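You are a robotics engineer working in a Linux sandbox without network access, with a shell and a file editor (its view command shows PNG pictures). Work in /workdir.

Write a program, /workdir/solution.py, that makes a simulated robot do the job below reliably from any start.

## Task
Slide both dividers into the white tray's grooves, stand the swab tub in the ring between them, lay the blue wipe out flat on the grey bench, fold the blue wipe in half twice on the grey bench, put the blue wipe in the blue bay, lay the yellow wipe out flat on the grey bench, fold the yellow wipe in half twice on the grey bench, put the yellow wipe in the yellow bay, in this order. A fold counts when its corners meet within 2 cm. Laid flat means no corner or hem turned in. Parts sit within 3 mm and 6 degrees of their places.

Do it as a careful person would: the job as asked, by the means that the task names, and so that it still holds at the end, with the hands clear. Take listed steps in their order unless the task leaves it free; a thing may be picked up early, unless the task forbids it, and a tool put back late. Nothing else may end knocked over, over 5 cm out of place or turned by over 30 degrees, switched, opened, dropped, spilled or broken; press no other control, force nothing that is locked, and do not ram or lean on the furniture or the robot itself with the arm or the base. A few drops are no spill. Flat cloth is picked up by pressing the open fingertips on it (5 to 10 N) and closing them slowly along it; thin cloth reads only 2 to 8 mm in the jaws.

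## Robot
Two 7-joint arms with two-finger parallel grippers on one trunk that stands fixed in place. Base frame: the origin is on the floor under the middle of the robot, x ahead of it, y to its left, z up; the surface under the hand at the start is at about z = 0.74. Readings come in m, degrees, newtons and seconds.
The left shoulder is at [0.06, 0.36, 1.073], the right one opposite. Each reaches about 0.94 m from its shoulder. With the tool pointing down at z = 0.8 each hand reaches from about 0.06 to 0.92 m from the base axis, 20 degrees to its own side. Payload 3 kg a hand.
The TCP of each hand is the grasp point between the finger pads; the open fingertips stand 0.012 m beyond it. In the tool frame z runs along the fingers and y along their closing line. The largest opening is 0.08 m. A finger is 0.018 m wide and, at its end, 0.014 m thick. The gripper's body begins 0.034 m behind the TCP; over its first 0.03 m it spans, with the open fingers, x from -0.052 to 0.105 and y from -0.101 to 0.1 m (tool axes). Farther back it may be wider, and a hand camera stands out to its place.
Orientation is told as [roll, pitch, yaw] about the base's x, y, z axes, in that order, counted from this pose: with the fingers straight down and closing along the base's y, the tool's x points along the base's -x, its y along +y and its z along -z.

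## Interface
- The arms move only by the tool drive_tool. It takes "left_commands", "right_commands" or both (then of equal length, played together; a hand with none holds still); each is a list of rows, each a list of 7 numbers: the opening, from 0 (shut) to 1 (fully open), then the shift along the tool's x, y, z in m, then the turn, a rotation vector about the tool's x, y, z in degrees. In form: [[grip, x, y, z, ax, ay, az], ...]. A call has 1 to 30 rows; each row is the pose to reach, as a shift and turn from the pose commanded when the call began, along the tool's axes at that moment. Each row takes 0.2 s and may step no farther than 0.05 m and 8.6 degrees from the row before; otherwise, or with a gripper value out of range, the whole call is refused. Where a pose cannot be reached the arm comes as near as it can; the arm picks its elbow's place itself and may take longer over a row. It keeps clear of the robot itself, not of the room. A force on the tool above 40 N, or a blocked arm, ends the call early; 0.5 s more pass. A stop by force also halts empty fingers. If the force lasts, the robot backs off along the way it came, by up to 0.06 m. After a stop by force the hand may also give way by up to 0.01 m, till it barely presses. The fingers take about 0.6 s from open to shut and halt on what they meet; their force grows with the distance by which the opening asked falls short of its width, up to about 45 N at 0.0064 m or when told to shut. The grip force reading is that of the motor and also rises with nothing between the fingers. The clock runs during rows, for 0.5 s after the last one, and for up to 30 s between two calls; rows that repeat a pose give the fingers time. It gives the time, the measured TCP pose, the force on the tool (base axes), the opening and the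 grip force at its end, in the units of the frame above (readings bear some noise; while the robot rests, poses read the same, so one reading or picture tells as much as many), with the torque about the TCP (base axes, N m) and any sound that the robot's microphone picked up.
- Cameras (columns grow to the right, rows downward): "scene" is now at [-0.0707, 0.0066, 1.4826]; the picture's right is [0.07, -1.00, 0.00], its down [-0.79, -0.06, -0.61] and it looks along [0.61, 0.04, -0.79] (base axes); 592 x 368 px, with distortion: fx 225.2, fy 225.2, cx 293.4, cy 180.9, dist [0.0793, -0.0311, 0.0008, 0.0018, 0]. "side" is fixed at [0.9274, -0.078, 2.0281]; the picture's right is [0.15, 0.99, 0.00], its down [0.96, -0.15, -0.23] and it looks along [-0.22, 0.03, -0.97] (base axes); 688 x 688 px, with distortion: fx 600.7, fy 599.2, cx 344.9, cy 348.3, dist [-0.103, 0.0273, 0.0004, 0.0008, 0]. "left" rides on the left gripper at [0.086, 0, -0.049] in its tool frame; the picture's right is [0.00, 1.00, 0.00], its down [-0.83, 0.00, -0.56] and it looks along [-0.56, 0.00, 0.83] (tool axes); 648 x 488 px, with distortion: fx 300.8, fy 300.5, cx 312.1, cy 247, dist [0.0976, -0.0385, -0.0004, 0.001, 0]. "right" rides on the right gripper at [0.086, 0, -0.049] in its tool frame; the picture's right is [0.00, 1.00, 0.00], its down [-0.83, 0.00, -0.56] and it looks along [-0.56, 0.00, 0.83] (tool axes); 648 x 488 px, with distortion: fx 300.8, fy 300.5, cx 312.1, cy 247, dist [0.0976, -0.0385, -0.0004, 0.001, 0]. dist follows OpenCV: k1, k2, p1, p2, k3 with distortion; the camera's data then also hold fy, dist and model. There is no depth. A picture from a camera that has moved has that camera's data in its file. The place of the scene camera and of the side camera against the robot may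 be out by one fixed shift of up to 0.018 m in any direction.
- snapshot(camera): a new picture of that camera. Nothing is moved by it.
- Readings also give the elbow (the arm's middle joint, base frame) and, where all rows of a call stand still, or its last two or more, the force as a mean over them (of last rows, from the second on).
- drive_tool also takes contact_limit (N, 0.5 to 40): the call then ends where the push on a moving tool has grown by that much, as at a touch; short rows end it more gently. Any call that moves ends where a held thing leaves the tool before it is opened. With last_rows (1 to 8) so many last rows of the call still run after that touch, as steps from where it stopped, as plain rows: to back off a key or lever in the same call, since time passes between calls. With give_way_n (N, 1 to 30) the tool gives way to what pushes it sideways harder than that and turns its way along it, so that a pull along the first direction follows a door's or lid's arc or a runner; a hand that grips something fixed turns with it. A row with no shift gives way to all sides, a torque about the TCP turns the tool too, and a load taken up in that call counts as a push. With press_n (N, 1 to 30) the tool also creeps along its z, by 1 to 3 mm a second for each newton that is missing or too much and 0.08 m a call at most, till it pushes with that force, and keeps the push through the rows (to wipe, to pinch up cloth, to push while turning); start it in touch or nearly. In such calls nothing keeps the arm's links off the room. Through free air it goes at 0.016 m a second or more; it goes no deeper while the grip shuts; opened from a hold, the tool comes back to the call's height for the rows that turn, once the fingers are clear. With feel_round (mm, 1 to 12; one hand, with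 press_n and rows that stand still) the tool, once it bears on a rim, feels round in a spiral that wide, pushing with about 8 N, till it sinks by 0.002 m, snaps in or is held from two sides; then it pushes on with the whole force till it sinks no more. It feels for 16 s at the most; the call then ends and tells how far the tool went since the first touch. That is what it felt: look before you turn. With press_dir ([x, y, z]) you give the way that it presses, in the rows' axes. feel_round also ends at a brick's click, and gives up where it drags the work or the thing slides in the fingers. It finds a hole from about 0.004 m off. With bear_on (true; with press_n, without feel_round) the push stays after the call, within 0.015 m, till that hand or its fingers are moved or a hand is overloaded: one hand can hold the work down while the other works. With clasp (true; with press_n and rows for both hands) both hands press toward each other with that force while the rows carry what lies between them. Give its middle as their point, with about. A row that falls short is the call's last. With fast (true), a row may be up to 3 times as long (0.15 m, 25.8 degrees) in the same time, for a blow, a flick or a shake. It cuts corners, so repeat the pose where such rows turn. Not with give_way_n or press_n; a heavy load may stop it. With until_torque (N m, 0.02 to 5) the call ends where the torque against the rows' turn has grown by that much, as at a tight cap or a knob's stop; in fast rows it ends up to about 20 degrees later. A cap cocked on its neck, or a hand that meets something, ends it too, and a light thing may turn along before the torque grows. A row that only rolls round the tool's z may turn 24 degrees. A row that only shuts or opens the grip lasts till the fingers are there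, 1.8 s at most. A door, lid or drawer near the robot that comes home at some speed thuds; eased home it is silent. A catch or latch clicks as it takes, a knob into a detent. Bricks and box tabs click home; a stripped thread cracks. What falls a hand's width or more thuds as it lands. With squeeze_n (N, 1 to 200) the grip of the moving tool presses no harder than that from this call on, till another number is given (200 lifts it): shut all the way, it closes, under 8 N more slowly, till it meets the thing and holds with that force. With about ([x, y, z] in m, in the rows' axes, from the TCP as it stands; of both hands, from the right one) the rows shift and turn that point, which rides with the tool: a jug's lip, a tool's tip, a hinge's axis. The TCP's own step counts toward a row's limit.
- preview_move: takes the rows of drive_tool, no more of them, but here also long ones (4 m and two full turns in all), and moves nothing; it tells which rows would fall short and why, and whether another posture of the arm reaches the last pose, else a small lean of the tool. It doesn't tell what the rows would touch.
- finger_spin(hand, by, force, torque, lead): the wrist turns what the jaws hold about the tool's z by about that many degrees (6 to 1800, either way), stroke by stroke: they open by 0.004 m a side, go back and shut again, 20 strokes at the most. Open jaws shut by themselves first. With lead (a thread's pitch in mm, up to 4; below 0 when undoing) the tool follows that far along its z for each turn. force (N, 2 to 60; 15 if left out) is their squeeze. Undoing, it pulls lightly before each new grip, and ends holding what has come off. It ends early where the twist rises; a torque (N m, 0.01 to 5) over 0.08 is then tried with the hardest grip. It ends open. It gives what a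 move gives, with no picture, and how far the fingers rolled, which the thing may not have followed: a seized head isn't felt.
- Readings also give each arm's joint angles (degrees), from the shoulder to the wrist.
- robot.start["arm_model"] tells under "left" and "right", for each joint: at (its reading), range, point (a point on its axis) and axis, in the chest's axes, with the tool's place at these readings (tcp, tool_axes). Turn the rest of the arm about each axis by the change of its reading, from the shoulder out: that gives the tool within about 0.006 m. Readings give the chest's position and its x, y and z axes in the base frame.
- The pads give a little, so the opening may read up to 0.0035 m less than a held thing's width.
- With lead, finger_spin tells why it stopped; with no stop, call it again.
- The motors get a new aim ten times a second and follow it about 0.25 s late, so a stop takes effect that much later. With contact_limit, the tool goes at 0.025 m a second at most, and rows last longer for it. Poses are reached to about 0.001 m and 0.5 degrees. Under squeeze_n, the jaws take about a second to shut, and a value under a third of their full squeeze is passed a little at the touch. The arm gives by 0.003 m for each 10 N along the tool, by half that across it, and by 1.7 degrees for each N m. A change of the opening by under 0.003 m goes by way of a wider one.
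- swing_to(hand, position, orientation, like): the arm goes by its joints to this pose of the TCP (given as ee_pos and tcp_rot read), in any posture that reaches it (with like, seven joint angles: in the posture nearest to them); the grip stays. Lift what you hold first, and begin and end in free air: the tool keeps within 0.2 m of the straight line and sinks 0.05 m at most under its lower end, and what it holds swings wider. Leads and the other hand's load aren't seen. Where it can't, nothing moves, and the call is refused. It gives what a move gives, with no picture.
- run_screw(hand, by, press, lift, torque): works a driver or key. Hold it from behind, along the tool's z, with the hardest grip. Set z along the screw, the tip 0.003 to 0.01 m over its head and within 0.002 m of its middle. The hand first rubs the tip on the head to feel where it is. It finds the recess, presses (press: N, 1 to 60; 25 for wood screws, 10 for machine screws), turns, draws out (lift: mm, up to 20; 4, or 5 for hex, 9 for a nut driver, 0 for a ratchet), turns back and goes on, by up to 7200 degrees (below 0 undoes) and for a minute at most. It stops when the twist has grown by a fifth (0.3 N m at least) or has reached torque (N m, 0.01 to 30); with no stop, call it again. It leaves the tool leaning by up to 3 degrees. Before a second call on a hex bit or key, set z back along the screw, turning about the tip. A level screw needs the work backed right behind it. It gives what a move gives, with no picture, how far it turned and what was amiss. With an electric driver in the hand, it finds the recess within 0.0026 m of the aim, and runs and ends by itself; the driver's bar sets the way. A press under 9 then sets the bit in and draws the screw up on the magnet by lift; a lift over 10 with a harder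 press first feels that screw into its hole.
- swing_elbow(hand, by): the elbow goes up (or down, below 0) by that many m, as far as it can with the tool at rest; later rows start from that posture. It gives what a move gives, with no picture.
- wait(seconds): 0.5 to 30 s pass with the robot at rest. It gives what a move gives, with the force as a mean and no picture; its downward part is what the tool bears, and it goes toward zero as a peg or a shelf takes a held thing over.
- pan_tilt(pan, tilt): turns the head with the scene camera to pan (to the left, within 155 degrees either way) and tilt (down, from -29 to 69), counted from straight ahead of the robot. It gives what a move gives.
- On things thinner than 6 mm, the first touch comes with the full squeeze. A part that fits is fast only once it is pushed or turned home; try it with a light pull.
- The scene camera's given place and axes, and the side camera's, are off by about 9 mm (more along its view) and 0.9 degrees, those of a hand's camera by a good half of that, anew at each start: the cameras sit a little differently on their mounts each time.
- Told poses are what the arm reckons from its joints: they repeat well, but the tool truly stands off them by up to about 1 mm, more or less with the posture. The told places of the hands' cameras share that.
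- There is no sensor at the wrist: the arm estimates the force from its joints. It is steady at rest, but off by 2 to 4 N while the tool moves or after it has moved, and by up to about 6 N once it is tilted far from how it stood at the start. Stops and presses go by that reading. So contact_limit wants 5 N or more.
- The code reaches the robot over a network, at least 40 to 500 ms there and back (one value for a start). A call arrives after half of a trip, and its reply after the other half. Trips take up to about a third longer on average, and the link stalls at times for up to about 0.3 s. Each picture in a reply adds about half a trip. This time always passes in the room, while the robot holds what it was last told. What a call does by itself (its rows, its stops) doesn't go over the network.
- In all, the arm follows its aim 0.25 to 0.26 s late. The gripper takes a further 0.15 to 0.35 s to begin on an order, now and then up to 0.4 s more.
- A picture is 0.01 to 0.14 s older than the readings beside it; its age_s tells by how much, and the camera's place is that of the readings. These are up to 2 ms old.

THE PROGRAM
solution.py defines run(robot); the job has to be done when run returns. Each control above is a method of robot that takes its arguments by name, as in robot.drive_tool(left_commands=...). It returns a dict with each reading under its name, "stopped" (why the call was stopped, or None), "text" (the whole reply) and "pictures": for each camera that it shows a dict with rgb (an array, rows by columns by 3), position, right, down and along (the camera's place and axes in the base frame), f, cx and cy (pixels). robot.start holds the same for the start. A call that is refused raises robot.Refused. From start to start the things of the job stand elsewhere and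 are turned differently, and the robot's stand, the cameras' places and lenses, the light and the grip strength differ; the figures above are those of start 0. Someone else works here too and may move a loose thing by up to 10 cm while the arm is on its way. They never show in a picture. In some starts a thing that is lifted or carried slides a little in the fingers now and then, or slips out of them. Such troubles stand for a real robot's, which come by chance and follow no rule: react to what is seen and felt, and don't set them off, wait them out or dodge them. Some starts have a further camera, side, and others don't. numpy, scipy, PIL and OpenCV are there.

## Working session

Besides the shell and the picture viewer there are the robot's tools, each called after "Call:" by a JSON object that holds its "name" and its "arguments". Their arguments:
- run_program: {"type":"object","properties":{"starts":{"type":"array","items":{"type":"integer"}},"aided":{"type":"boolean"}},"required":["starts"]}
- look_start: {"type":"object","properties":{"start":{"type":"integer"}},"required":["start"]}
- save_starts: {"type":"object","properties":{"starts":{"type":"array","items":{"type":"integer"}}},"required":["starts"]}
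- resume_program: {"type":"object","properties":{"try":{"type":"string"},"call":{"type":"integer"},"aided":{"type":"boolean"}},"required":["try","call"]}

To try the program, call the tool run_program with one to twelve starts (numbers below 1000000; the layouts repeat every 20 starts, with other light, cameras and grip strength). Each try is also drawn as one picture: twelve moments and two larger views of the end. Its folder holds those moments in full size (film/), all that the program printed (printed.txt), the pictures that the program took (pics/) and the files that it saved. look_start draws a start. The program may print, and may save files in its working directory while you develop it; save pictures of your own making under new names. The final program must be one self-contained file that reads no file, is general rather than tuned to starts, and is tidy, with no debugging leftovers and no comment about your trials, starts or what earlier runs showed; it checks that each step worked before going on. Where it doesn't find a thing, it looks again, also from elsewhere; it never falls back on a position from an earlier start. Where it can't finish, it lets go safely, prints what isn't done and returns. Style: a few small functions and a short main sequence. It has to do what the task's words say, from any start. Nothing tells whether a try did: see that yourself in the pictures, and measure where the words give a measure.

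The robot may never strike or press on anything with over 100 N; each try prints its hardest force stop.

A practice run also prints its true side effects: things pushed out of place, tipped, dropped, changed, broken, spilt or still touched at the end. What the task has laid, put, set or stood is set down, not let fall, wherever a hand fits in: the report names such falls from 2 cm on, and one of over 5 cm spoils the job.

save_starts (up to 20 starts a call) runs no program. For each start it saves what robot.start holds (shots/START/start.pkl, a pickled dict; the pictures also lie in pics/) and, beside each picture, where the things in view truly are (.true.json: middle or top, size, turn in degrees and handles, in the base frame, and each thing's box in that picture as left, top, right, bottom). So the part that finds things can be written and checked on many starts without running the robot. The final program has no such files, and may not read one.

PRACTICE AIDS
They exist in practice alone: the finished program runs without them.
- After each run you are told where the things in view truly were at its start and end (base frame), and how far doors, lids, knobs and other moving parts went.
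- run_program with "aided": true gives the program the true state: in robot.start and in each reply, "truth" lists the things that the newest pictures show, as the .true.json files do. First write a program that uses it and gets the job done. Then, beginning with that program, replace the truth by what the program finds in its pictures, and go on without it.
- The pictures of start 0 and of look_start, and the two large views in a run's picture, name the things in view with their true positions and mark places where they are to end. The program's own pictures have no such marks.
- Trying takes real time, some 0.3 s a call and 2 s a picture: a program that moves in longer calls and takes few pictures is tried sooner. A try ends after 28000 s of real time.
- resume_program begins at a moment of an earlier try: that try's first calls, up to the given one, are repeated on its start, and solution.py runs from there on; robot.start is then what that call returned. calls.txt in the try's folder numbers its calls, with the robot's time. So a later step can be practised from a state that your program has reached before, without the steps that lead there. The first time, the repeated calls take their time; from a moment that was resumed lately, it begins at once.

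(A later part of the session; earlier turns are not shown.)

```bash
cd /workdir; cat mkfinal.sh mk.sh; wc -l src/*.py; cat src/a_core.py
```

```text
#!/bin/bash
cd /workdir; cat src/[a-y]_*.py | grep -v "# DEV" > solution.py; python3 -m py_compile solution.py; python3 -m pyflakes solution.py 2>/dev/null; wc -l solution.py; date
#!/bin/bash
cd /workdir; cat src/[a-y]_*.py dev/harness.py $(for f in "$@"; do echo dev/$f; done) > solution.py; python3 -m py_compile solution.py; date
  320 src/a_core.py
  280 src/b_parts.py
  106 src/c_see.py
  295 src/d_cloth.py
  209 src/e_fold.py
   30 src/f_main.py
 1240 total
"""Stocks a cleaning-kit tray: two dividers, a swab tub and two folded wipes."""
from contextlib import suppress
from itertools import product

import cv2
import numpy as np
from scipy.ndimage import gaussian_filter1d, minimum_filter1d
from scipy.optimize import least_squares
from scipy.spatial import ConvexHull
from scipy.spatial.transform import Rotation

HANDS = ("left", "right")
SIDE = {"left": 1, "right": -1}
SHOULDER = {hand: np.array([0.06, 0.36 * SIDE[hand], 1.073]) for hand in HANDS}
UP = np.array([0.0, 0.0, 1.0])
BENCH = 0.74            # height of the bench top
FINGERTIP = 0.012       # fingertips beyond the TCP
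OPEN = 0.08             # largest opening of a hand


class Failed(Exception):
    """A step that could not be done."""


# ---------------------------------------------------------------- geometry

def unit(v):
    return np.asarray(v, float) / (np.linalg.norm(v, axis=-1, keepdims=True) + 1e-12)


def gap(a, b):
    return np.linalg.norm(np.asarray(a)[..., :2] - np.asarray(b)[..., :2], axis=-1)


def heading(v):
    return np.degrees(np.arctan2(v[1], v[0]))


def way(angle):
    return np.array([np.cos(np.radians(angle)), np.sin(np.radians(angle)), 0.0])


def wrap(angle, period=360):
    return (angle + period / 2) % period - period / 2


def at_height(p, z):
    return np.array([p[0], p[1], z], float)


def frame(position, yaw=0.0, pitch=0.0, roll=0.0):
    pose = np.eye(4)
    pose[:3, :3] = Rotation.from_euler("xyz", [roll, pitch, yaw], degrees=True).as_matrix()
    pose[:3, 3] = position
    return pose


FINGERS_DOWN = np.diag([-1.0, 1.0, -1.0, 1.0])


def tool(position, yaw=0.0, pitch=0.0, roll=0.0):
    """A pose of the TCP; with no angles its fingers point down and close along y."""
    return frame(position, yaw, pitch, roll) @ FINGERS_DOWN


def shifted(pose, by):
    return frame(by) @ pose


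def nudged(pose, by):
    """The pose shifted and turned (rotation vector) in its own axes."""
    change = frame(by[:3])
    change[:3, :3] = Rotation.from_rotvec(by[3:]).as_matrix()
    return pose @ change


def placed(pose, points):
    return np.asarray(points, float) @ pose[:3, :3].T + pose[:3, 3]


def box(xs, ys, zs):
    return np.array(list(product(xs, ys, zs)), float)


def disc(radius, z=0.0, count=32):
    turn = np.linspace(0, 2 * np.pi, count, endpoint=False)
    return np.c_[radius * np.cos(turn), radius * np.sin(turn), np.full(count, z)]


# ---------------------------------------------------------------- pictures

CONTRAST = {"blue": (-1, 0, 1), "yellow": (0.5, 0.5, -1), "red": (1, -1, 0), "green": (-0.5, 1, -0.5)}


class View:
    """A picture with its camera; fix is the error of the camera's told pose."""

    def __init__(self, picture, fix):
        self.lens = np.array([[picture["f"], 0, picture["cx"]],
                              [0, picture.get("fy", picture["f"]), picture["cy"]], [0, 0, 1.0]])
        self.dist = np.asarray(picture.get("dist", np.zeros(5)), float)
        self.told = frame(picture["position"])
        axes = np.array([picture["right"], picture["down"], picture["along"]], float).T
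        self.told[:3, :3] = Rotation.from_matrix(axes).as_matrix()
        self.pose = nudged(self.told, fix)
        rgb = np.asarray(picture["rgb"], np.float32) + 8
        ratios = (rgb / rgb[..., 1:2])[::4, ::4].reshape(-1, 3)
        greys = ratios[np.ptp(ratios, axis=1) < 0.25]
        self.rgb = rgb / np.median(greys if len(greys) else ratios, axis=0)

    def rays(self, pixels):
        flat = cv2.undistortPointsIter(np.asarray(pixels, float).reshape(-1, 1, 2), self.lens,
                                       self.dist, None, None, (3, 30, 1e-6))[:, 0]
        return np.c_[flat, np.ones(len(flat))]

    def on_plane(self, pixels, z):
        eye, ways = self.pose[:3, 3], self.rays(pixels) @ self.pose[:3, :3].T
        return eye + ways * ((z - eye[2]) / np.minimum(ways[:, 2:], -0.05))

    def pixels(self, points):
        seen = placed(np.linalg.inv(self.pose), points)
        x, y = np.moveaxis(seen[..., :2] / np.maximum(seen[..., 2:], 1e-3), -1, 0)
        k1, k2, p1, p2, k3 = self.dist
        r = np.minimum(x * x + y * y, 2.5)
        bend = 1 + r * (k1 + r * (k2 + r * k3))
        bent = np.stack([x * bend + 2 * p1 * x * y + p2 * (r + 2 * x * x),
                         y * bend + 2 * p2 * x * y + p1 * (r + 2 * y * y)], -1)
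        return bent * np.diag(self.lens)[:2] + self.lens[:2, 2]

    def mask(self, colour):
        light = np.log(cv2.GaussianBlur(self.rgb, (0, 0), 0.8))
        red, blue = light[..., 0] - light[..., 1], light[..., 2] - light[..., 1]
        return {"blue": (blue - red > 0.18) & (blue > 0.02) & (red < -0.04),
                "yellow": (blue < -0.2) & (red > -0.04) & (red < -blue),
                "red": red - np.abs(blue) > 0.22,
                "green": (red < -0.22) & (blue < -0.1)}[colour]

    def cover(self, colour):
        """How much of each pixel the colour fills, from 0 to 1."""
        tint = cv2.GaussianBlur(self.rgb @ np.float32(CONTRAST[colour]) / self.rgb.sum(2), (0, 0), 0.8)
        mask = self.mask(colour)
        full = np.median(tint[mask]) if mask.any() else 1.0
        return np.float32(np.clip(tint / full, 0, 1) * cv2.dilate(np.uint8(mask), np.ones((3, 3))))

    def blobs(self, colour, least=12):
        """The connected patches of a colour as masks, the largest first."""
        _, labels, stats, _ = cv2.connectedComponentsWithStats(self.mask(colour).astype(np.uint8))
        order = 1 + np.argsort(-stats[1:, cv2.CC_STAT_AREA])
        return [labels == k for k in order[:12] if stats[k, cv2.CC_STAT_AREA] >= least]

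    def middle(self, blob, z):
        return self.on_plane(np.argwhere(blob).mean(0)[::-1], z)[0]

    def area(self, blob, z):
        return cv2.contourArea(np.float32(self.on_plane(outline(blob), z)[:, :2]))

    def edge(self, blob, colour):
        """Rays through the outline of a patch, to a fraction of a pixel."""
        rim = outline(blob)
        along = unit(np.roll(rim, -3, 0) - np.roll(rim, 3, 0))
        outward = np.c_[-along[:, 1], along[:, 0]]
        probes = (rim[:, None] + np.linspace(-3, 3, 25)[:, None] * outward[:, None]).astype(np.float32)
        profile = cv2.remap(self.rgb @ np.float32(CONTRAST[colour]), probes, None, cv2.INTER_LINEAR)
        profile -= profile[:, -3:].mean(1, keepdims=True)
        step = np.maximum(profile[:, :3].mean(1), 1e-3)
        offset = np.clip(profile / step[:, None], 0, 1).sum(1) / 4 - 3.125
        keep = (rim > 4).all(1) & (rim < np.array(blob.shape[::-1]) - 5).all(1) & (step > np.median(step) / 2)
        return self.rays(rim + offset[:, None] * outward)[keep][::2]


def outline(mask):
    contours = cv2.findContours(mask.astype(np.uint8), cv2.RETR_EXTERNAL, cv2.CHAIN_APPROX_NONE)[0]
    return max(contours, key=cv2.contourArea)[:, 0].astype(float)


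def misfit(camera, rays, solids):
    """By how many pixels each ray passes outside the silhouette of convex solids."""
    gaps = []
    for solid in solids:
        seen = placed(np.linalg.inv(camera), solid)
        sides = ConvexHull(seen[:, :2] / np.maximum(seen[:, 2:], 0.01), qhull_options="QJ").equations
        gaps.append((rays @ sides.T).max(1))
    return 300 * np.min(gaps, axis=0)


def solve(residuals, spread):
    """Robust fit of parameters expected within spread of zero; gives them and the share that fits."""
    spread = np.asarray(spread, float)
    x = np.ones(len(spread))
    for scale in (8.0, 2.0, 0.7):
        x = least_squares(lambda x: np.r_[residuals((x - 1) * spread), x - 1], x, loss="cauchy",
                          f_scale=scale, diff_step=1e-4, max_nfev=15, ftol=1e-4).x
    return (x - 1) * spread, np.mean(np.abs(residuals((x - 1) * spread)) < 1.5)


# ---------------------------------------------------------------- the robot

class Rig:
    """The robot, moved by poses in the base frame, with what it has learnt of its cameras and of the tray."""

    def __init__(self, robot):
        self.robot = robot
        self.state = robot.start
        self.fix = {camera: np.zeros(6) for camera in HANDS + ("scene",)}
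        self.tray = None
        self.opening = {hand: min(self.width(hand), OPEN) for hand in HANDS}

    def pose(self, hand):
        roll, pitch, yaw = self.state[hand + "_tcp_rot"]
        return tool(self.state[hand + "_ee_pos"], yaw, pitch, roll)

    def place(self, hand):
        return self.pose(hand)[:3, 3]

    def width(self, hand):
        return self.state[hand + "_gripper_width"]

    def force(self, hand):
        return np.array(self.state[hand + "_force"])

    def look(self, camera):
        return View(self.robot.snapshot(camera=camera)["pictures"][camera], self.fix[camera])

    def follow(self, *stations, step=0.04, **options):
        """Leads the hands through stations, each a pose for every hand; gives why it stopped early, if it did."""
        marks = {hand: np.array([coordinates(hand, pose) for pose in [self.pose(hand), *(s[hand] for s in stations)]])
                 for hand in stations[0]}
        legs = np.abs(np.diff(list(marks.values()), axis=1))
        counts = np.maximum(np.linalg.norm(legs[..., :3], axis=2) / step, legs[..., 3:].sum(2) / 8.4)
        ends = np.r_[0, np.cumsum(np.maximum(1, np.ceil(counts.max(0))))]
        rows = {hand: [tool(c[:3], *c[3:]) for c in
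                       np.transpose([np.interp(np.arange(ends[-1] + 1), ends, m) for m in marks[hand].T])]
                for hand in marks}
        for first in range(0, int(ends[-1]), 30):
            commands = {hand + "_commands": [row(self.opening[hand], poses[first], pose)
                                             for pose in poses[first + 1:first + 31]]
                        for hand, poses in rows.items()}
            self.state = self.robot.drive_tool(**commands, **options)
            if self.state["stopped"]:
                break
        return self.state["stopped"]

    def move(self, hand, *poses, **options):
        return self.follow(*({hand: pose} for pose in poses), **options)

    def grip(self, hands, opening, rows=1, **options):
        """Brings the fingers of the hands to an opening, over so many rows."""
        commands = {}
        for hand in hands:
            widths = np.linspace(self.opening[hand], opening, rows + 1)[1:]
            commands[hand + "_commands"] = [row(width, np.eye(4), np.eye(4)) for width in widths]
            self.opening[hand] = opening
        self.state = self.robot.drive_tool(**commands, **options)

    def gather(self, hands, step, rise=0.0):
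        """Shuts the fingers slowly and without pauses, rising toward the end; gives why it stopped early, if it did."""
        rows, commands = max(2, int(max(map(self.width, hands)) / step)), {}
        for hand in hands:
            pose, widths = self.pose(hand), np.linspace(self.width(hand), 0, rows + 1)
            shifts = [[0, 0.0002 * (k % 2), np.interp(width, (0.017, 0.029), (rise, 0))] for k, width in enumerate(widths)]
            commands[hand + "_commands"] = [row(width, pose, shifted(pose, by)) for width, by in zip(widths, shifts)][1:]
            self.opening[hand] = 0.0
        self.state = self.robot.drive_tool(**commands)
        return self.state["stopped"]

    def repose(self, hand, posture):
        """Swings the arm into the posture nearest to the given joint angles, its tool staying where it is."""
        x, y, z, yaw, pitch, roll = coordinates(hand, self.pose(hand)).tolist()
        with suppress(self.robot.Refused):
            self.state = self.robot.swing_to(hand=hand, position=[x, y, z], orientation=[roll, pitch, yaw], like=list(posture))

    def travel(self, hand, pose, clear=0.15):
        """Goes to a pose by way of a height that is clear of the things on the bench."""
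        ends = [self.pose(hand), pose]
        over = [shifted(end, UP * max(0.0, BENCH + clear - end[2, 3])) for end in ends]
        stopped = self.move(hand, *over, pose)
        return not stopped and np.linalg.norm(self.place(hand) - pose[:3, 3]) < 0.006


def coordinates(hand, pose):
    """Position, yaw, pitch and roll of a tool pose, the yaw within the wrist's range."""
    roll, pitch, yaw = Rotation.from_matrix((pose @ FINGERS_DOWN)[:3, :3]).as_euler("xyz", degrees=True)
    middle = -55 * SIDE[hand]
    return np.r_[pose[:3, 3], middle + wrap(yaw - middle), pitch, roll]


def row(opening, start, pose):
    change = np.linalg.inv(start) @ pose
    turn = Rotation.from_matrix(change[:3, :3]).as_rotvec(degrees=True)
    return np.r_[np.clip(opening / OPEN, 0, 1), change[:3, 3], turn].tolist()


def viewpoint(target, distance, yaw, pitch, slant=34):
    """The tool pose whose camera sees the target from that far, at a slant to the fingers."""
    return tool(target, yaw, pitch) @ frame([-0.086, 0, 0.049], 0, -slant) @ frame([0, 0, -distance], 0, slant)


def stretch(hand, pose):
    """Distance from the shoulder to the wrist; the arm is straight at 0.72."""
    axis = pose[:3, 2]
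    arm = pose[:3, 3] - 0.207 * axis - SHOULDER[hand]
    return np.linalg.norm(arm - 0.088 * unit(arm - (arm @ axis) * axis))


def reaching(hand, position, yaw, rise=0.1):
    """The most upright tool pose at a position from which the hand can still rise."""
    for lean in range(0, 55, 5):
        pose = tool(position, yaw, -lean)
        if max(stretch(hand, pose), stretch(hand, shifted(pose, rise * UP))) < 0.69 + lean / 2000:
            break
    return pose


def overlook(hand, target, distance):
    """The steepest pose in reach that shows the target in the part of the picture that the fingers leave free."""
    for pitch in np.arange(np.interp(gap(target, SHOULDER[hand]), (0.36, 0.48), (40, 20)), -35, -5):
        pose = viewpoint(target, distance, heading(target - SHOULDER[hand]), pitch, 22)
        if stretch(hand, pose) < 0.68:
            break
    return pose
```

```bash
cd /workdir; cat src/c_see.py src/d_cloth.py
```

```text
# ---------------------------------------------------------------- seeing a wipe

WIPE = 0.245        # side of a wipe
EDGE = 0.225        # of the bench, toward the robot
CELL = 0.001        # grain of the map of the bench


class Shape:
    """The silhouette of a wipe on the bench, around a place, as far as the views show it outside the tray."""

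    def __init__(self, views, colour, around, tray=None, z=BENCH + 0.003, reach=0.26):
        self.origin = at_height(np.asarray(around) - reach, z)
        cells = self.points(np.moveaxis(np.indices([int(2 * reach / CELL)] * 2)[::-1], 0, -1))
        cover, self.seen = np.ones(cells.shape[:2], np.float32), np.zeros(cells.shape[:2], bool)
        for view in views:
            pixels = np.float32(view.pixels(cells))
            free = ((pixels > 2) & (pixels < np.array(view.rgb.shape[1::-1]) * [1, 0.65] - 3)).all(2)
            coloured = cv2.remap(view.cover(colour), pixels, None, cv2.INTER_LINEAR)
            cover[free] = np.minimum(cover, coloured)[free]
            self.seen |= free
        if tray is not None:
            self.seen &= ~in_tray(tray, cells) & (cells[..., 0] > EDGE)
        _, labels, stats, _ = cv2.connectedComponentsWithStats(np.uint8(cover * self.seen > 0.5))
        sizes = np.r_[0, stats[1:, cv2.CC_STAT_AREA]]
        if sizes.max() < 1500:
            raise Failed(f"the {colour} wipe is not where it was")
        rim = outline(labels == sizes.argmax())
        self.mask = cv2.fillPoly(np.zeros(labels.shape, np.uint8), [np.int32(rim)], 1)
        self.share = self.mask.sum() * (CELL / WIPE) ** 2
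        self.middle = self.points(np.argwhere(self.mask).mean(0)[::-1])
        rim = gaussian_filter1d(rim[::-1], 1.2, axis=0, mode="wrap")
        run = np.r_[0, np.cumsum(gap(rim, np.roll(rim, -1, 0)))]
        rim = np.transpose([np.interp(np.arange(run[-1]), run, np.r_[c, c[0]]) for c in rim.T])
        inner = cv2.erode(np.uint8(self.seen), np.ones((7, 7)), borderValue=0)
        self.real = inner[tuple(np.int32(rim.round()).T[::-1])] > 0
        self.rim = self.points(rim)

    def points(self, cells):
        return self.origin + CELL * np.insert(np.asarray(cells, float), 2, 0, axis=-1)

    def inside(self, near, depth=0.04):
        """The place nearest to a point that lies so deep within the silhouette, or as deep as any."""
        deep = CELL * cv2.distanceTransform(self.mask, cv2.DIST_L2, 5)
        places = self.points(np.argwhere(deep >= min(depth, deep.max()))[:, ::-1])
        return places[gap(places, near).argmin()]

    def quad(self):
        """The corners, anticlockwise, of the four straight sides that fit the outline best."""
        rim = self.rim[self.real, :2]
        turn = cv2.minAreaRect(np.float32(rim))[2]
        outward = np.array([way(turn + 90 * k)[:2] for k in range(4)])
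        reach = rim @ outward.T
        nearest = (reach - np.percentile(reach, 95, axis=0)).argmax(1)
        lines = []
        for k in range(4):
            side = rim[nearest == k] if (nearest == k).sum() > 5 else rim
            u, v, x, y = cv2.fitLine(np.float32(side / CELL), cv2.DIST_HUBER, 0, 0.01, 0.001)[:, 0]
            lines.append([v, -u, (u * y - v * x) * CELL])
        meets = np.cross(lines, np.roll(lines, -1, 0))
        return np.c_[meets[:, :2] / (meets[:, 2:] + 1e-9), np.full(4, BENCH)]

    def tips(self):
        """The points of the outline that reach farthest into the corners of the quad."""
        return self.rim[(self.rim @ (self.quad() - self.middle).T).argmax(0)]

    def polygon(self):
        """The corners, anticlockwise, between which the outline runs nearly straight, and its turn at each."""
        corners = np.insert(cv2.approxPolyDP(np.float32(self.rim[:, :2]), 0.005, True)[:, 0], 2, BENCH, axis=1)
        while True:
            headings = heading((np.roll(corners, -1, 0) - corners).T)
            turns = wrap(headings - np.roll(headings, 1))
            if np.abs(turns).min() > 16:
                return corners, turns
            corners = np.delete(corners, np.abs(turns).argmin(), 0)

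    def hems(self):
        """Pairs of holds, two hands apart, inside the straight stretches of the outline; the likeliest hem first."""
        corners, turns = self.polygon()
        sides = np.roll(corners, -1, 0) - corners
        lengths, headings = np.linalg.norm(sides, axis=1), heading(sides.T)
        square = np.exp(-((turns - 92) / 15) ** 2)
        square *= np.minimum(np.minimum(lengths, np.roll(lengths, 1)) / 0.05, 1)
        scores = np.where(lengths < 1.06 * WIPE, lengths, 0.08) ** 2 * (0.15 + np.maximum(square, np.roll(square, -1)))
        scores *= 1 - 0.15 * np.sin(np.radians(headings))
        pairs = []
        for k in np.argsort(-scores):
            span = max(lengths[k] - 0.036, 0.1)
            first = 0.018 if square[k] > np.roll(square, -1)[k] else lengths[k] - 0.018 - span
            holds = placed(frame(corners[k], headings[k]), box((first, first + span), (0.026,), (0,)))
            pairs.append(np.array([self.inside(hold, 0.015) for hold in holds]))
        return [pair for pair in pairs if gap(*pair) > 0.084]

    def lack(self):
        """The heading of the side on which the outline falls shortest of the whole square that fits it best."""
        rim, fits = self.rim[::3], []
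        for turn in range(360):
            axes = np.array([way(turn), way(turn + 90)])
            across = rim @ axes.T
            middle = across.min(0) + WIPE / 2
            depth = WIPE / 2 - np.abs(across - middle).max(1)
            fits.append((np.abs(np.minimum(depth - 0.002, 0.01)).sum(), turn, middle @ axes))
        _, turn, middle = min(fits)
        side = box((1,), np.linspace(-1, 1, 13), (0,)) * WIPE / 2
        return max(turn + np.arange(0, 360, 90), key=lambda out: gap(placed(frame(middle, out), side)[:, None], rim).min(1).sum())


# ---------------------------------------------------------------- handling a wipe

TOUCH = BENCH + FINGERTIP + 0.002       # height of the TCP with the fingertips on a wipe
WORK = np.array([0.40, 0.01, BENCH])    # where both arms work freely side by side
NEAREST = 0.046                         # half the least gap between the two TCPs
GIVE = 0.0003                           # of an arm along its tool, for each newton


def raised(poses, height):
    """The poses with the fingertips that high over a wipe."""
    return {hand: shifted(pose, (TOUCH + height - pose[2, 3]) * UP) for hand, pose in poses.items()}


def abreast(middle, half, facing, height=0.0, lean=0.0, toe=(90, 90)):
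    """Both hands back to back, each half from the middle and turned in by its toe."""
    pair = frame(at_height(middle, TOUCH + height), facing)
    return {hand: pair @ tool([0, SIDE[hand] * half, 0], -SIDE[hand] * turn, -lean) for hand, turn in zip(HANDS, toe)}


def carry(rig, *stations, step=0.025):
    """Follows the stations, and goes on where a jolt or a slip stops the move."""
    for _ in range(4):
        start = {hand: rig.pose(hand) for hand in stations[0]}
        if not rig.follow(*stations, step=step):
            return
        hand = next(iter(start))
        places = np.array([station[hand][:3, 3] for station in (start, *stations)])
        off = np.linalg.norm(places - rig.place(hand), axis=1)
        stations = stations[np.argmin(off[:-1] + off[1:] - np.linalg.norm(np.diff(places, axis=0), axis=1)):]
    raise Failed("an arm is blocked")


def approach(rig, poses, opening, height=0.055):
    """Brings the hands over the poses, keeping low where they come near the trunk."""
    rig.opening.update(dict.fromkeys(poses, opening))
    over = raised(poses, height)
    halfway = {}
    for hand, pose in over.items():
        start, end = coordinates(hand, rig.pose(hand)), coordinates(hand, pose)
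        middle = (start + end) / 2
        halfway[hand] = tool(middle[:3] - abs(start[2] - end[2]) / 4 * UP, *middle[3:])
    rig.follow(halfway, over)
    return all(gap(rig.place(hand), pose[:3, 3]) < 0.008 for hand, pose in over.items())


def press(rig, poses, force, under=0.0015):
    """Sets the fingertips down with about that force, told by how far the arms give."""
    rig.follow(raised(poses, 0.018))
    aim = raised(poses, -under)
    if rig.follow(aim, step=0.005):
        aim = {hand: rig.pose(hand) for hand in poses}
    bear_down(rig, {hand: force - (rig.place(hand)[2] - aim[hand][2, 3]) / GIVE for hand in poses})


def bear_down(rig, forces):
    rig.follow({hand: shifted(rig.pose(hand), -GIVE * force * UP) for hand, force in forces.items()})


def lift_off(rig, hands, height=0.05):
    carry(rig, raised({hand: rig.pose(hand) for hand in hands}, height))


def station(rig, hand, pose):
    """Takes an empty hand to a pose; untwists the arm, high over the bench, if it has wound itself up."""
    approach(rig, {hand: pose}, OPEN, pose[2, 3] - TOUCH)
    if np.abs(rig.state[hand + "_joint angles"])[[2, 4]].max() > 38:
        high = pose if pose[2, 3] > 0.9 else shifted(pose, [0.1, 0, 0.12])
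        rig.move(hand, high)
        rig.repose(hand, rig.robot.start[hand + "_joint angles"])
        rig.move(hand, pose)


def survey(rig, colour, place=WORK, hand="left", distance=0.41):
    """Looks down on the wipe with one hand's camera, the other hand aside."""
    other = HANDS[hand == "left"]
    if gap(rig.place(other), ASIDE[other][:3, 3]) > 0.02:
        station(rig, other, ASIDE[other])
    elsewhere = [(0.62, 0.25), (0.45, 0.05), (0.72, 0.05), (0.5, 0.4)]
    for attempt in range(7):
        station(rig, hand, overlook(hand, at_height(place, BENCH), distance if place[0] < 0.55 else 0.32))
        try:
            shape = Shape([rig.look(hand)], colour, at_height(place, BENCH), rig.tray)
        except Failed:
            if not elsewhere:
                raise
            place = elsewhere.pop(0)
            continue
        if shape.real.all() or gap(shape.middle, place) < 0.02:
            break
        place = shape.middle
    mark("survey", shape)  # DEV
    return shape


def sides_of(quad):
    return gap(quad, np.roll(quad, -1, 0))


def is_even(shape, folds, slack=0.0):
    """Whether the outline is that of a wipe which lies flat, or is folded corner on corner so many times."""
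    quad = shape.quad()
    sizes = np.sort(sides_of(quad)) / WIPE * np.repeat([(1, 1), (2, 1), (2, 2)][folds], 2)
    strays = max(abs(cv2.pointPolygonTest(np.float32(quad[:, :2]), tuple(point[:2]), True)) for point in shape.rim[::3])
    blunt = gap(quad[:, None], shape.rim).min(1).max()
    if shape.share > 0.85 or folds: mark("    even?", folds, round(shape.share, 3), mm(sides_of(quad)), mm(strays), mm(blunt))  # DEV
    return (sizes.min() > (0.963, 0.93, 0.86)[folds] - slack and sizes.max() < 1.068 + slack and shape.share * 2 ** folds > 0.93
            and strays < 0.008 + slack / 20 and blunt < (0.008, 0.011, 0.0068)[folds] + slack / 12)


def midlines(quad):
    """The two lines that join the middles of opposite sides: across from right to left, and along from near to far."""
    middles = (quad + np.roll(quad, -1, 0)) / 2
    across, along = sorted((middles[::2], middles[1::2]), key=lambda line: abs(unit(line[0] - line[1])[0]))
    return across[across[:, 1].argsort()], along[along[:, 0].argsort()]


def drag(rig, grab, yaw, opening, *path):
    """Presses the left fingertips on the wipe and slides it along a path of places, each with a turn."""
    poses = {"left": tool(grab, yaw)}
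    approach(rig, poses, opening, 0.07)
    press(rig, poses, 5)
    z = rig.place("left")[2]
    carry(rig, *({"left": tool(at_height(goal, z), yaw + turn)} for goal, turn in path), step=0.02)
    lift_off(rig, poses, 0.07)


def slide(rig, grab, turn):
    """Turns the wipe as a whole and brings it to the work place."""
    yaw = (heading(grab - SHOULDER["left"]) + heading(WORK - SHOULDER["left"]) - turn) / 2
    drag(rig, grab, yaw, OPEN, (WORK, turn))
    mark("slide", round(turn), round(gap(grab, WORK), 2))  # DEV


def fetch(rig, shape):
    """Slides the wipe to the work place, first toward the robot and so clear of the other wipe."""
    grab = shape.inside(shape.middle + 0.3 * way(-120), 0.018)
    yaw = heading(grab + WORK - 2 * SHOULDER["left"])
    drag(rig, grab, yaw, 0.015, ((0.46, max(grab[1], 0.03)), 0), (WORK - [0.06, 0.08, 0], 0))
    mark("fetch")  # DEV


def swing(shape, grab, turn):
    """The path on which a drag turns the wipe about its middle at the work place."""
    return [(placed(frame(WORK, part), grab - shape.middle), part) for part in np.linspace(0, turn, 4)[1:]]


def scrape(rig, shape, outward):
    """Slides one side of the wipe over the bench's edge and back, which hangs and scrapes its folds out."""
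    depth, opening = (0.04, 0.05) if shape.share > 0.6 else (0.025, 0.02)
    grab, turn = shape.inside(shape.middle - 0.06 * way(outward), depth), wrap(180 - outward)
    path = swing(shape, grab, turn)
    y = path[-1][0][1]
    drag(rig, grab, -55 - turn / 2, opening, *path, ((EDGE + 0.04, y), turn), ((WORK[0] + 0.06, y), turn))
    mark("scrape", round(outward))  # DEV


def skew(shape):
    """The ends of the wipe's shorter diagonal, the left one first, and by how much it is shorter."""
    short, long = sorted((shape.tips()[k::2] for k in (0, 1)), key=lambda ends: gap(*ends))
    return short[np.argsort(-short[:, 1])], gap(*long) - gap(*short)


def astride(ends, inset):
    """A pose for each hand on a diagonal, inside its end, and the way from the right to the left one."""
    along = unit(ends[0] - ends[1])
    return {hand: tool(end - SIDE[hand] * inset * along, heading(end - SHOULDER[hand]), -10) for hand, end in zip(HANDS, ends)}, along


def apart(poses, by):
    return {hand: shifted(pose, SIDE[hand] * by) for hand, pose in poses.items()}


def square_up(rig, ends, shortfall):
    """Draws the shorter diagonal of the flat wipe out with a fingertip on either end."""
    poses, along = astride(ends, 0.035)
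    approach(rig, poses, 0.0)
    press(rig, poses, 5)
    rig.follow(apart({hand: rig.pose(hand) for hand in HANDS}, (0.001 + shortfall / 1.9) * along), step=0.003)
    lift_off(rig, poses, 0.06)
    mark("square", round(1000 * shortfall))  # DEV


def stroke(rig, shape):
    """Strokes the bluntest corner of the wipe outward while the other hand holds the wipe down."""
    ends = np.roll(shape.quad(), -gap(shape.quad(), shape.tips()).argmax(), 0)[::2]
    hand, other = HANDS if ends[0, 1] > ends[1, 1] else HANDS[::-1]
    poses, along = astride(ends[::SIDE[hand]], 0.055)
    approach(rig, poses, 0.0)
    press(rig, {other: poses[other]}, 5)
    trail(rig, {hand: poses[hand]}, SIDE[hand] * along, (0, 0.02, 0), (0, 0.002, 0), (0.065, 0.002, 0), step=0.006)
    lift_off(rig, poses, 0.06)
    mark("stroke")  # DEV


def pinch(rig, poses, force=8, under=0.0015, step=0.0032, rise=0.0):
    """Presses the open fingertips on the wipe and shuts them along it."""
    press(rig, poses, force, under)
    for _ in range(4):
        if not rig.gather(poses, step, rise):
            break
        bear_down(rig, dict.fromkeys(poses, force))
    rig.grip(poses, 0.0)


def let_go(rig, hands, opening):
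    """Opens the fingers along the wipe, which smooths out the pinch."""
    rig.grip(hands, opening, 2)
    if rig.state["stopped"]:
        rig.grip(hands, opening)


def take_up(rig, poses, opening, least, **style):
    """Pinches the wipe and lifts it a little; lets go again unless each hold reads at least so thick."""
    if not approach(rig, poses, opening):
        mark("unreached")  # DEV
        return False
    pinch(rig, poses, **style)
    rec("shut", widths=np.array(list(map(rig.width, poses))))  # DEV
    if min(map(rig.width, poses)) > least:
        carry(rig, raised(poses, 0.04), step=0.012)
        if min(map(rig.width, poses)) > least:
            return True
        carry(rig, raised(poses, 0), step=0.012)
    mark("missed", np.array(list(map(rig.width, poses))))  # DEV
    let_go(rig, poses, opening)
    lift_off(rig, poses)
    return False


def tilted(pose, toward, angle):
    """The pose with the fingers swung by an angle toward a level direction."""
    return nudged(pose, np.r_[0, 0, 0, np.radians(angle) * np.cross(toward, UP) @ pose[:3, :3]])


def trail(rig, poses, back, *path, step=0.018):
    """Leads the hands along a path: how far back from the poses, how high, and how far the fingers swing back."""
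    carry(rig, *(raised({hand: shifted(tilted(pose, back, tilt), behind * back) for hand, pose in poses.items()}, height)
                 for behind, height, tilt in path), step=step)


def spread(rig, shape, holds):
    """Lifts the wipe by two holds, so that its folds fall open, and trails it down again."""
    begin("two"); rec("pre", shape, holds=holds)  # DEV
    middle, half, facing = holds.mean(0), max(gap(*holds) / 2, NEAREST), heading(holds[1] - holds[0]) + 90
    turn = wrap(4 - facing, 180)
    if abs(turn) > 11 or gap(middle, WORK) > 0.06:
        goal = WORK - 0.04 * way(facing + turn)
        drag(rig, middle, wrap(facing + 55 + turn / 2, 180) - 55 - turn / 2, 0.07, *swing(shape, middle, turn)[:2], (goal, turn))
        middle, facing = goal, facing + turn
    lean = 9 * (half < 0.08)
    if take_up(rig, abreast(middle, half, wrap(facing, 180), lean=lean), 0.032, 0.001):
        poses = abreast(WORK - [0.08, 0, 0], half, 0, lean=lean)
        trail(rig, poses, way(0), (0.11, 0.12, 0), (0.21, 0.25, 0), step=0.025)
        trail(rig, poses, way(0), (0.21, 0.21, 0), (0.135, 0.13, 0), (0.06, 0.055, 0), (0, 0.006, 0), step=0.022)
        let_go(rig, poses, 0.04)
        lift_off(rig, poses, 0.06)
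    carry(rig, abreast(WORK, half + 0.05, 0, 0.07, lean))
    mark("two", RECS[-1].get("shut", {}).get("widths", ""))  # DEV


def lay_flat(rig, colour, place):
    """Brings the wipe to the work place and opens it there, square to the robot; gives its shape."""
    shape = survey(rig, colour, place)
    before, stalls, pulls = shape.share, 0, 0
    for _ in range(45):
        if gap(shape.middle, WORK) > 0.15:
            fetch(rig, shape)
            before = 0
        elif is_even(shape, 0, 0.004 * min(stalls, 5)):
            (right, left), _ = midlines(shape.quad())
            turn, before = 94 - heading(left - right), 0
            if abs(turn) > 11 or gap(shape.middle, WORK) > 0.035:
                slide(rig, shape.middle, turn)
            elif skew(shape)[1] > 0.003 + 0.001 * pulls:
                square_up(rig, *skew(shape))
                pulls += 1
            else:
                return shape
        elif 1 - shape.share < 0.9 * (1 - before):
            scrape(rig, shape, shape.lack())
            before = shape.share
        elif shape.share > 0.93 and stalls % 2:
            stroke(rig, shape)
            stalls += 1
        elif shape.share > 0.8 and stalls % 5 < 4 or not shape.hems():
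            scrape(rig, shape, 90 + wrap(shape.lack(), 90))
            before, stalls = shape.share, stalls + 1
        else:
            hems = shape.hems()
            spread(rig, shape, hems[(0, 0, 1, 0, 2)[stalls % 5] % len(hems)])
            before, stalls = min(shape.share, 0.55), stalls + 1
        shape = survey(rig, colour)
    raise Failed(f"the {colour} wipe would not lie flat")
```

```bash
cd /workdir; cat src/e_fold.py src/f_main.py; cat dev/x_all.py; uptime; nproc
```

```text
# ---------------------------------------------------------------- folding and stowing a wipe

BACK = way(180)
CORNER = 135        # heading of the loose corners of a wipe that has been folded twice
DEPTH = 0.026       # how far behind those corners the hand holds it
BAY_WALLS = np.array([0.085, 0.19])         # the far and the outer wall of a bay, from the middle of the tray
ELBOW_IN = (35, 25, -35, 110, 15, 50, 0)    # joint angles that keep the right arm away from the fence


def crease(shape, inset):
    """Middle, half length and facing of the line across the wipe on which the hands take it."""
    (right, left), _ = midlines(shape.quad())
    return (left + right) / 2, max(gap(left, right) / 2 - inset, NEAREST), heading(left - right) - 90


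def sight(rig, colour, shape, opening, lean):
    """Brings both hands over the wipe and sees it anew from both sides; gives nothing if it has been moved."""
    middle, _, facing = crease(shape, 0)
    approach(rig, abreast(middle, 0.083, facing, lean=lean), opening, 0.125)
    seen = Shape([rig.look(hand) for hand in HANDS], colour, middle, rig.tray, reach=0.17)
    return seen if gap(seen.quad()[:, None], shape.quad()).min(1).max() < 0.015 else None


def fold(rig, colour, shape, inset, opening, lean=0, **style):
    """Lifts the wipe by its middle line, so that it hangs in half, draws it back up over the bench's edge and
    lowers it; gives the poses over which the hands then hold it, or nothing if they did not get hold of it."""
    n = 1 + (lean > 0); begin(f"F{n}", op=opening); rec("far", shape)  # DEV
    shape = sight(rig, colour, shape, opening, lean)
    if shape is None:
        return None
    middle, half, facing = crease(shape, inset)
    pair_up(rec("pre", shape, mid=middle, facing=facing + 180), middle, facing + 180, n)  # DEV
    if not take_up(rig, abreast(middle, half, facing, lean=lean), opening, 0.00175, **style):
        carry(rig, abreast(WORK, 0.1, 0, 0.06, lean))
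        return None
    poses = abreast(WORK + [0.08 - 0.65 * half, 0, 0], half, 0, lean=lean)
    over = poses["left"][0, 3] - EDGE + 0.02
    trail(rig, poses, BACK, (0.05, 0.125, 0))
    rec("hang")  # DEV
    trail(rig, poses, BACK, (0.07, 0.135, 25), (0.13, 0.135, 50), (over, 0.13, 50), (over, 0.083, 50), step=0.025)
    trail(rig, poses, BACK, (over - 0.055, 0.07, 50), (0.13, 0.052, 48), (0.06, 0.045, 44), (0.04, 0.034, 37), (0.02, 0.018, 25))
    return poses


def halve(rig, colour, place):
    """Lays the wipe flat, folds it in half and runs the fingers over the crease; gives its shape."""
    for opening in (0.03, 0.035, 0.035, 0.04):
        shape = lay_flat(rig, colour, place)
        poses = fold(rig, colour, shape, 0.022, opening)
        if poses:
            trail(rig, poses, BACK, (0.01, 0.006, 0))
            let_go(rig, poses, 0.035)
            trail(rig, poses, BACK, (-0.019, 0.006, 0), *[(-0.019, 0.002, 0)] * 2, (-0.019, 0.06, 0), step=0.01)
            break
        place = WORK
    shape = survey(rig, colour); rec("post", shape); return shape  # DEV
    return survey(rig, colour)


def turn_lengthwise(rig, colour, shape):
    """Turns the halved wipe till its loose edges are to the left; gives its shape, if it is still even."""
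    for _ in range(4):
        if not is_even(shape, 1, 0.02):
            break
        across, _ = sorted(midlines(shape.quad()), key=lambda line: gap(*line))
        facing = wrap(heading(across[1] - across[0]) - 120, 180) + 30
        if -8 < facing < 15 and gap(shape.middle, WORK) < 0.04:
            return shape
        slide(rig, across.mean(0), 4 - facing)
        shape = survey(rig, colour)
    return None


def quarter(rig, colour, shape):
    """Folds the halved wipe in half again, unless the first fold has gone wrong; gives its shape."""
    for _ in range(3):
        shape = turn_lengthwise(rig, colour, shape)
        if shape is None:
            break
        poses = fold(rig, colour, shape, 0.012, 0.07, 9, force=6, rise=0.007)
        if poses:
            let_go(rig, poses, 0.035)
            trail(rig, poses, BACK, (-0.015, 0.018, 25), (-0.02, 0.04, 0), (0, 0.06, 0), step=0.01)
            carry(rig, abreast(WORK, 0.1, 0, 0.06, 9))
            shape = survey(rig, colour, WORK, "right", 0.28); rec("post", shape, back=way(180)); return shape  # DEV
            return survey(rig, colour, WORK, "right", 0.28)
        shape = survey(rig, colour)
    return survey(rig, colour)


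def take_corner(rig, shape):
    """Shuts the right hand round the four loose corners, which gathers them, and lifts the wipe if it has them all."""
    quad = shape.quad()
    quad = np.roll(quad, -(quad @ way(CORNER)).argmax(), 0)
    out = unit(unit(quad[0] - quad[1]) + unit(quad[0] - quad[3]))
    behind = (shape.rim @ out).max() + 0.003 - shape.rim @ out
    rec("pre", shape, back=out, over=quad[0] @ out - (shape.rim @ out).max())  # DEV
    for depth in (DEPTH, DEPTH + 0.012):
        poses = {"right": tool(shape.rim[np.abs(behind - depth) < 0.01].mean(0), heading(out))}
        approach(rig, poses, OPEN)
        pinch(rig, poses, 0.5, 0.003, 0.0039)
        rec("shut", widths=np.array([rig.width("right")]), back=out); RECS[-1]["depth"] = depth  # DEV
        if rig.width("right") > 0.0025:
            trail(rig, poses, -out, (0.012, 0.04, 0), (0.06, 0.16, 0))
            return rig.width("right") > 0.001
        let_go(rig, poses, OPEN)
        lift_off(rig, poses)
    return False


def set_down(rig, corner):
    """Lays the folded wipe down with its loose corners at a frame whose x points out over them, and pats them flat."""
    poses, back, floor = {"right": corner @ tool([-DEPTH, 0, 0])}, -corner[:3, 0], corner[2, 3] - BENCH
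    trail(rig, poses, back, (0.045, 0.15, 0), (0.04, 0.085, 0), (0.02, 0.045, -12.5), (0, floor + 0.028, -25), (0, floor + 0.02, -25))
    let_go(rig, poses, 0.035)
    rig.opening["right"] = 0.052
    trail(rig, poses, back, (0, floor + 0.025, -25), *[(0, 0.045, -12.5)] * 3, (0, 0.08, 0), (0.055, 0.08, 0))
    rec("off", back=-back)  # DEV
    rig.grip(poses, 0.0)
    trail(rig, poses, back, *((behind, floor + height, 0) for behind in (0.05, 0.038, 0.026, 0.013, 0, -0.012)
                              for height in (0.034, 0.012, 0.002, 0.002, 0.034)), (-0.012, 0.06, 0), step=0.022)


def neaten(rig, colour, shape):
    """Gathers the corners of the folded wipe and lays it down again while it is a little uneven; gives its shape."""
    for slack in (0.16, 0.05):
        if is_even(shape, 2) or not is_even(shape, 2, slack):
            break
        begin("hop")  # DEV
        if take_corner(rig, shape):
            set_down(rig, frame(WORK + [0, 0.035, 0], CORNER))
        shape = survey(rig, colour, WORK + [0.05, -0.02, 0], "right", 0.28)
        rec("post", shape, back=way(CORNER))  # DEV
    return shape


def jog(rig, shape, corner):
    """Slides the wipe a little into the corner of its bay, whose walls bring the layers into line."""
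    walls = rig.tray[:3, :2].T * [[1], [np.sign(corner[:3, 0] @ rig.tray[:3, 1])]]
    reach = ((shape.rim[gap(shape.rim, corner[:3, 3]) < 0.045] - rig.tray[:3, 3]) @ walls.T).max(0)
    poses = {"right": corner @ tool([-0.076, 0, 0])}
    approach(rig, poses, 0.0, 0.06)
    press(rig, poses, 4, -0.005)
    start = rig.pose("right")  # DEV
    for over in (0, 4, 8, 12, 16):  # DEV
        rig.move("right", shifted(start, (BAY_WALLS - reach + over / 1000) @ walls), step=0.006)  # DEV
        rec(f"o{over}", tray=rig.tray)  # DEV
    rig.move("right", shifted(start, (BAY_WALLS - reach - 0.014) @ walls), step=0.006); lift_off(rig, poses, 0.04); rec("out")  # DEV
    trail(rig, poses, corner[:3, 0], *((a, 0.004 + h, 0) for a in (0.036, 0.05, 0.062) for h in (0.034, 0.012, 0.002, 0.002, 0.034)), step=0.022); rec("pat")  # DEV
    lift_off(rig, poses, 0.06)


def put_in_bay(rig, colour):
    """Takes the held wipe high over the tray's parts and lays it in its bay; tells whether it lies well there."""
    side, middle = np.sign(BAY[colour]), placed(rig.tray, [0, BAY[colour], 0])
    corner = rig.tray @ frame([0.062, side * 0.169, 0], side * 45)
    carry(rig, raised({"right": rig.pose("right")}, 0.2), raised({"right": rig.tray @ tool([0, 0.15, 0])}, 0.25))
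    rig.repose("right", ELBOW_IN)
    carry(rig, raised({"right": corner @ tool([-0.07, 0, 0])}, 0.25))
    if rig.width("right") < 0.001:
        return False
    set_down(rig, corner)
    rig.travel("right", viewpoint(middle, 0.28, 0, 18, 20))
    shape = Shape([rig.look("right")], colour, middle, z=FLOOR + 0.003, reach=0.13)
    rec("post", shape, back=corner[:3, 0])  # DEV
    blunt = gap(max(shape.quad(), key=corner[:3, 0].dot), shape.rim).min()
    good = is_even(shape, 2, 0.18) and shape.share < 0.282 and blunt < 0.009
    RECS[-1]["good"] = good  # DEV
    if is_even(shape, 2, 0.3):
        jog(rig, shape, corner)
    return good


def take_back(rig, colour):
    """Brings a wipe that lies badly in its bay back to the work place."""
    for ahead in (0, 0.02, -0.02):
        poses = {"right": rig.tray @ tool([ahead, BAY[colour], 0], -90 * np.sign(BAY[colour]))}
        rig.opening["right"] = 0.06
        rig.travel("right", raised(poses, 0.06)["right"])
        pinch(rig, poses, 8, -0.005)
        if rig.width("right") > 0.001:
            lift_off(rig, poses, 0.33)
            trail(rig, {"right": tool(WORK, 90)}, way(0), (0.1, 0.3, 0), (0.04, 0.1, 0), (-0.04, 0.006, 0), step=0.025)
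            let_go(rig, poses, 0.05)
            lift_off(rig, poses, 0.06)
            mark("back")  # DEV
            return
        lift_off(rig, poses, 0.14)


def stow_wipe(rig, colour):
    """Lays a wipe out, folds it and puts it in its bay; begins anew where a step has gone wrong."""
    found = [middle for middle, _ in spot(rig.look("scene"), colour, BENCH + 0.015, 20) if gap(middle, rig.tray[:3, 3]) > 0.22]
    V["colour"] = colour; V["cycle"] = V.get("cycle", -1) + 1; ev("CYCLE")  # DEV
    for place in found[:1] + [WORK] * 7:
        shape = neaten(rig, colour, quarter(rig, colour, halve(rig, colour, place)))
        if not is_even(shape, 2):
            ev("BAD3")  # DEV
            continue
        follow_tray(rig, list(BAY)[list(BAY).index(colour):])
        begin("bay")  # DEV
        if take_corner(rig, survey(rig, colour, shape.middle, "right", 0.28)):
            if put_in_bay(rig, colour):
                rig.move("right", tool([0.56, -0.36, 0.93]))
                return
            take_back(rig, colour)
    raise Failed(f"the {colour} wipe would not stay folded corner on corner")


# ---------------------------------------------------------------- the job

def stand_clear(rig):
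    """Sets down whatever the hands still hold, opens them and lifts them clear."""
    laden = [hand for hand in HANDS if rig.opening[hand] == 0 and rig.width(hand) > 0.001]
    if laden:
        rig.follow(raised({hand: rig.pose(hand) for hand in laden}, 0.006), contact_limit=7)
        rig.grip(laden, 0.055)
    for hand in HANDS:
        if rig.place(hand)[2] < TOUCH + 0.14:
            rig.follow(raised({hand: rig.pose(hand)}, 0.14))


def run(robot):
    rig = Rig(robot)
    steps = [("find the tray", find_tray),
             ("slide both dividers into their grooves", insert_dividers),
             ("stand the swab tub in its ring", stand_tub),
             ("calibrate the left hand's camera", ready_left),
             ("lay out, fold and stow the blue wipe", lambda rig: stow_wipe(rig, "blue")),
             ("lay out, fold and stow the yellow wipe", lambda rig: stow_wipe(rig, "yellow"))]
    try:
        while steps:
            steps[0][1](rig)
            steps.pop(0)
    except (Failed, robot.Refused) as problem:
        print(f"Stopped: {problem}. Not done: {'; '.join(name for name, _ in steps)}.")
    stand_clear(rig)

def once(rig, colour, place):
    V["colour"] = colour; V["cycle"] = V.get("cycle", -1) + 1; ev("CYCLE")
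    shape = quarter(rig, colour, halve(rig, colour, place))
    if shape.share > 0.35: return False
    begin("bay"); RECS[-1]["even"] = is_even(shape, 2)
    if not take_corner(rig, shape): return False
    put_in_bay(rig, colour)
    return True
def experiment(rig):
    V["limit"] = 1900
    k = layout(rig) % 6
    both_calibrated(rig, k < 2)
    for colour in (("blue",), ("yellow",))[k] if k < 2 else ("yellow", "blue"):
        place = np.array(true(colour + " wipe")[0]["centre"])
        if V.get("cycle") is not None: rig.travel("right", tool([0.56, -0.36, 0.93]))
        while not once(rig, colour, place): place = WORK
    while True:
        rig.travel("right", viewpoint(placed(rig.tray, [0, BAY[colour], 0]), 0.28, 0, 18, 20))
        take_back(rig, colour)
        while not once(rig, colour, WORK): pass
 09:28:04 up 19:26,  0 users,  load average: 0.04, 0.11, 0.11
2
```

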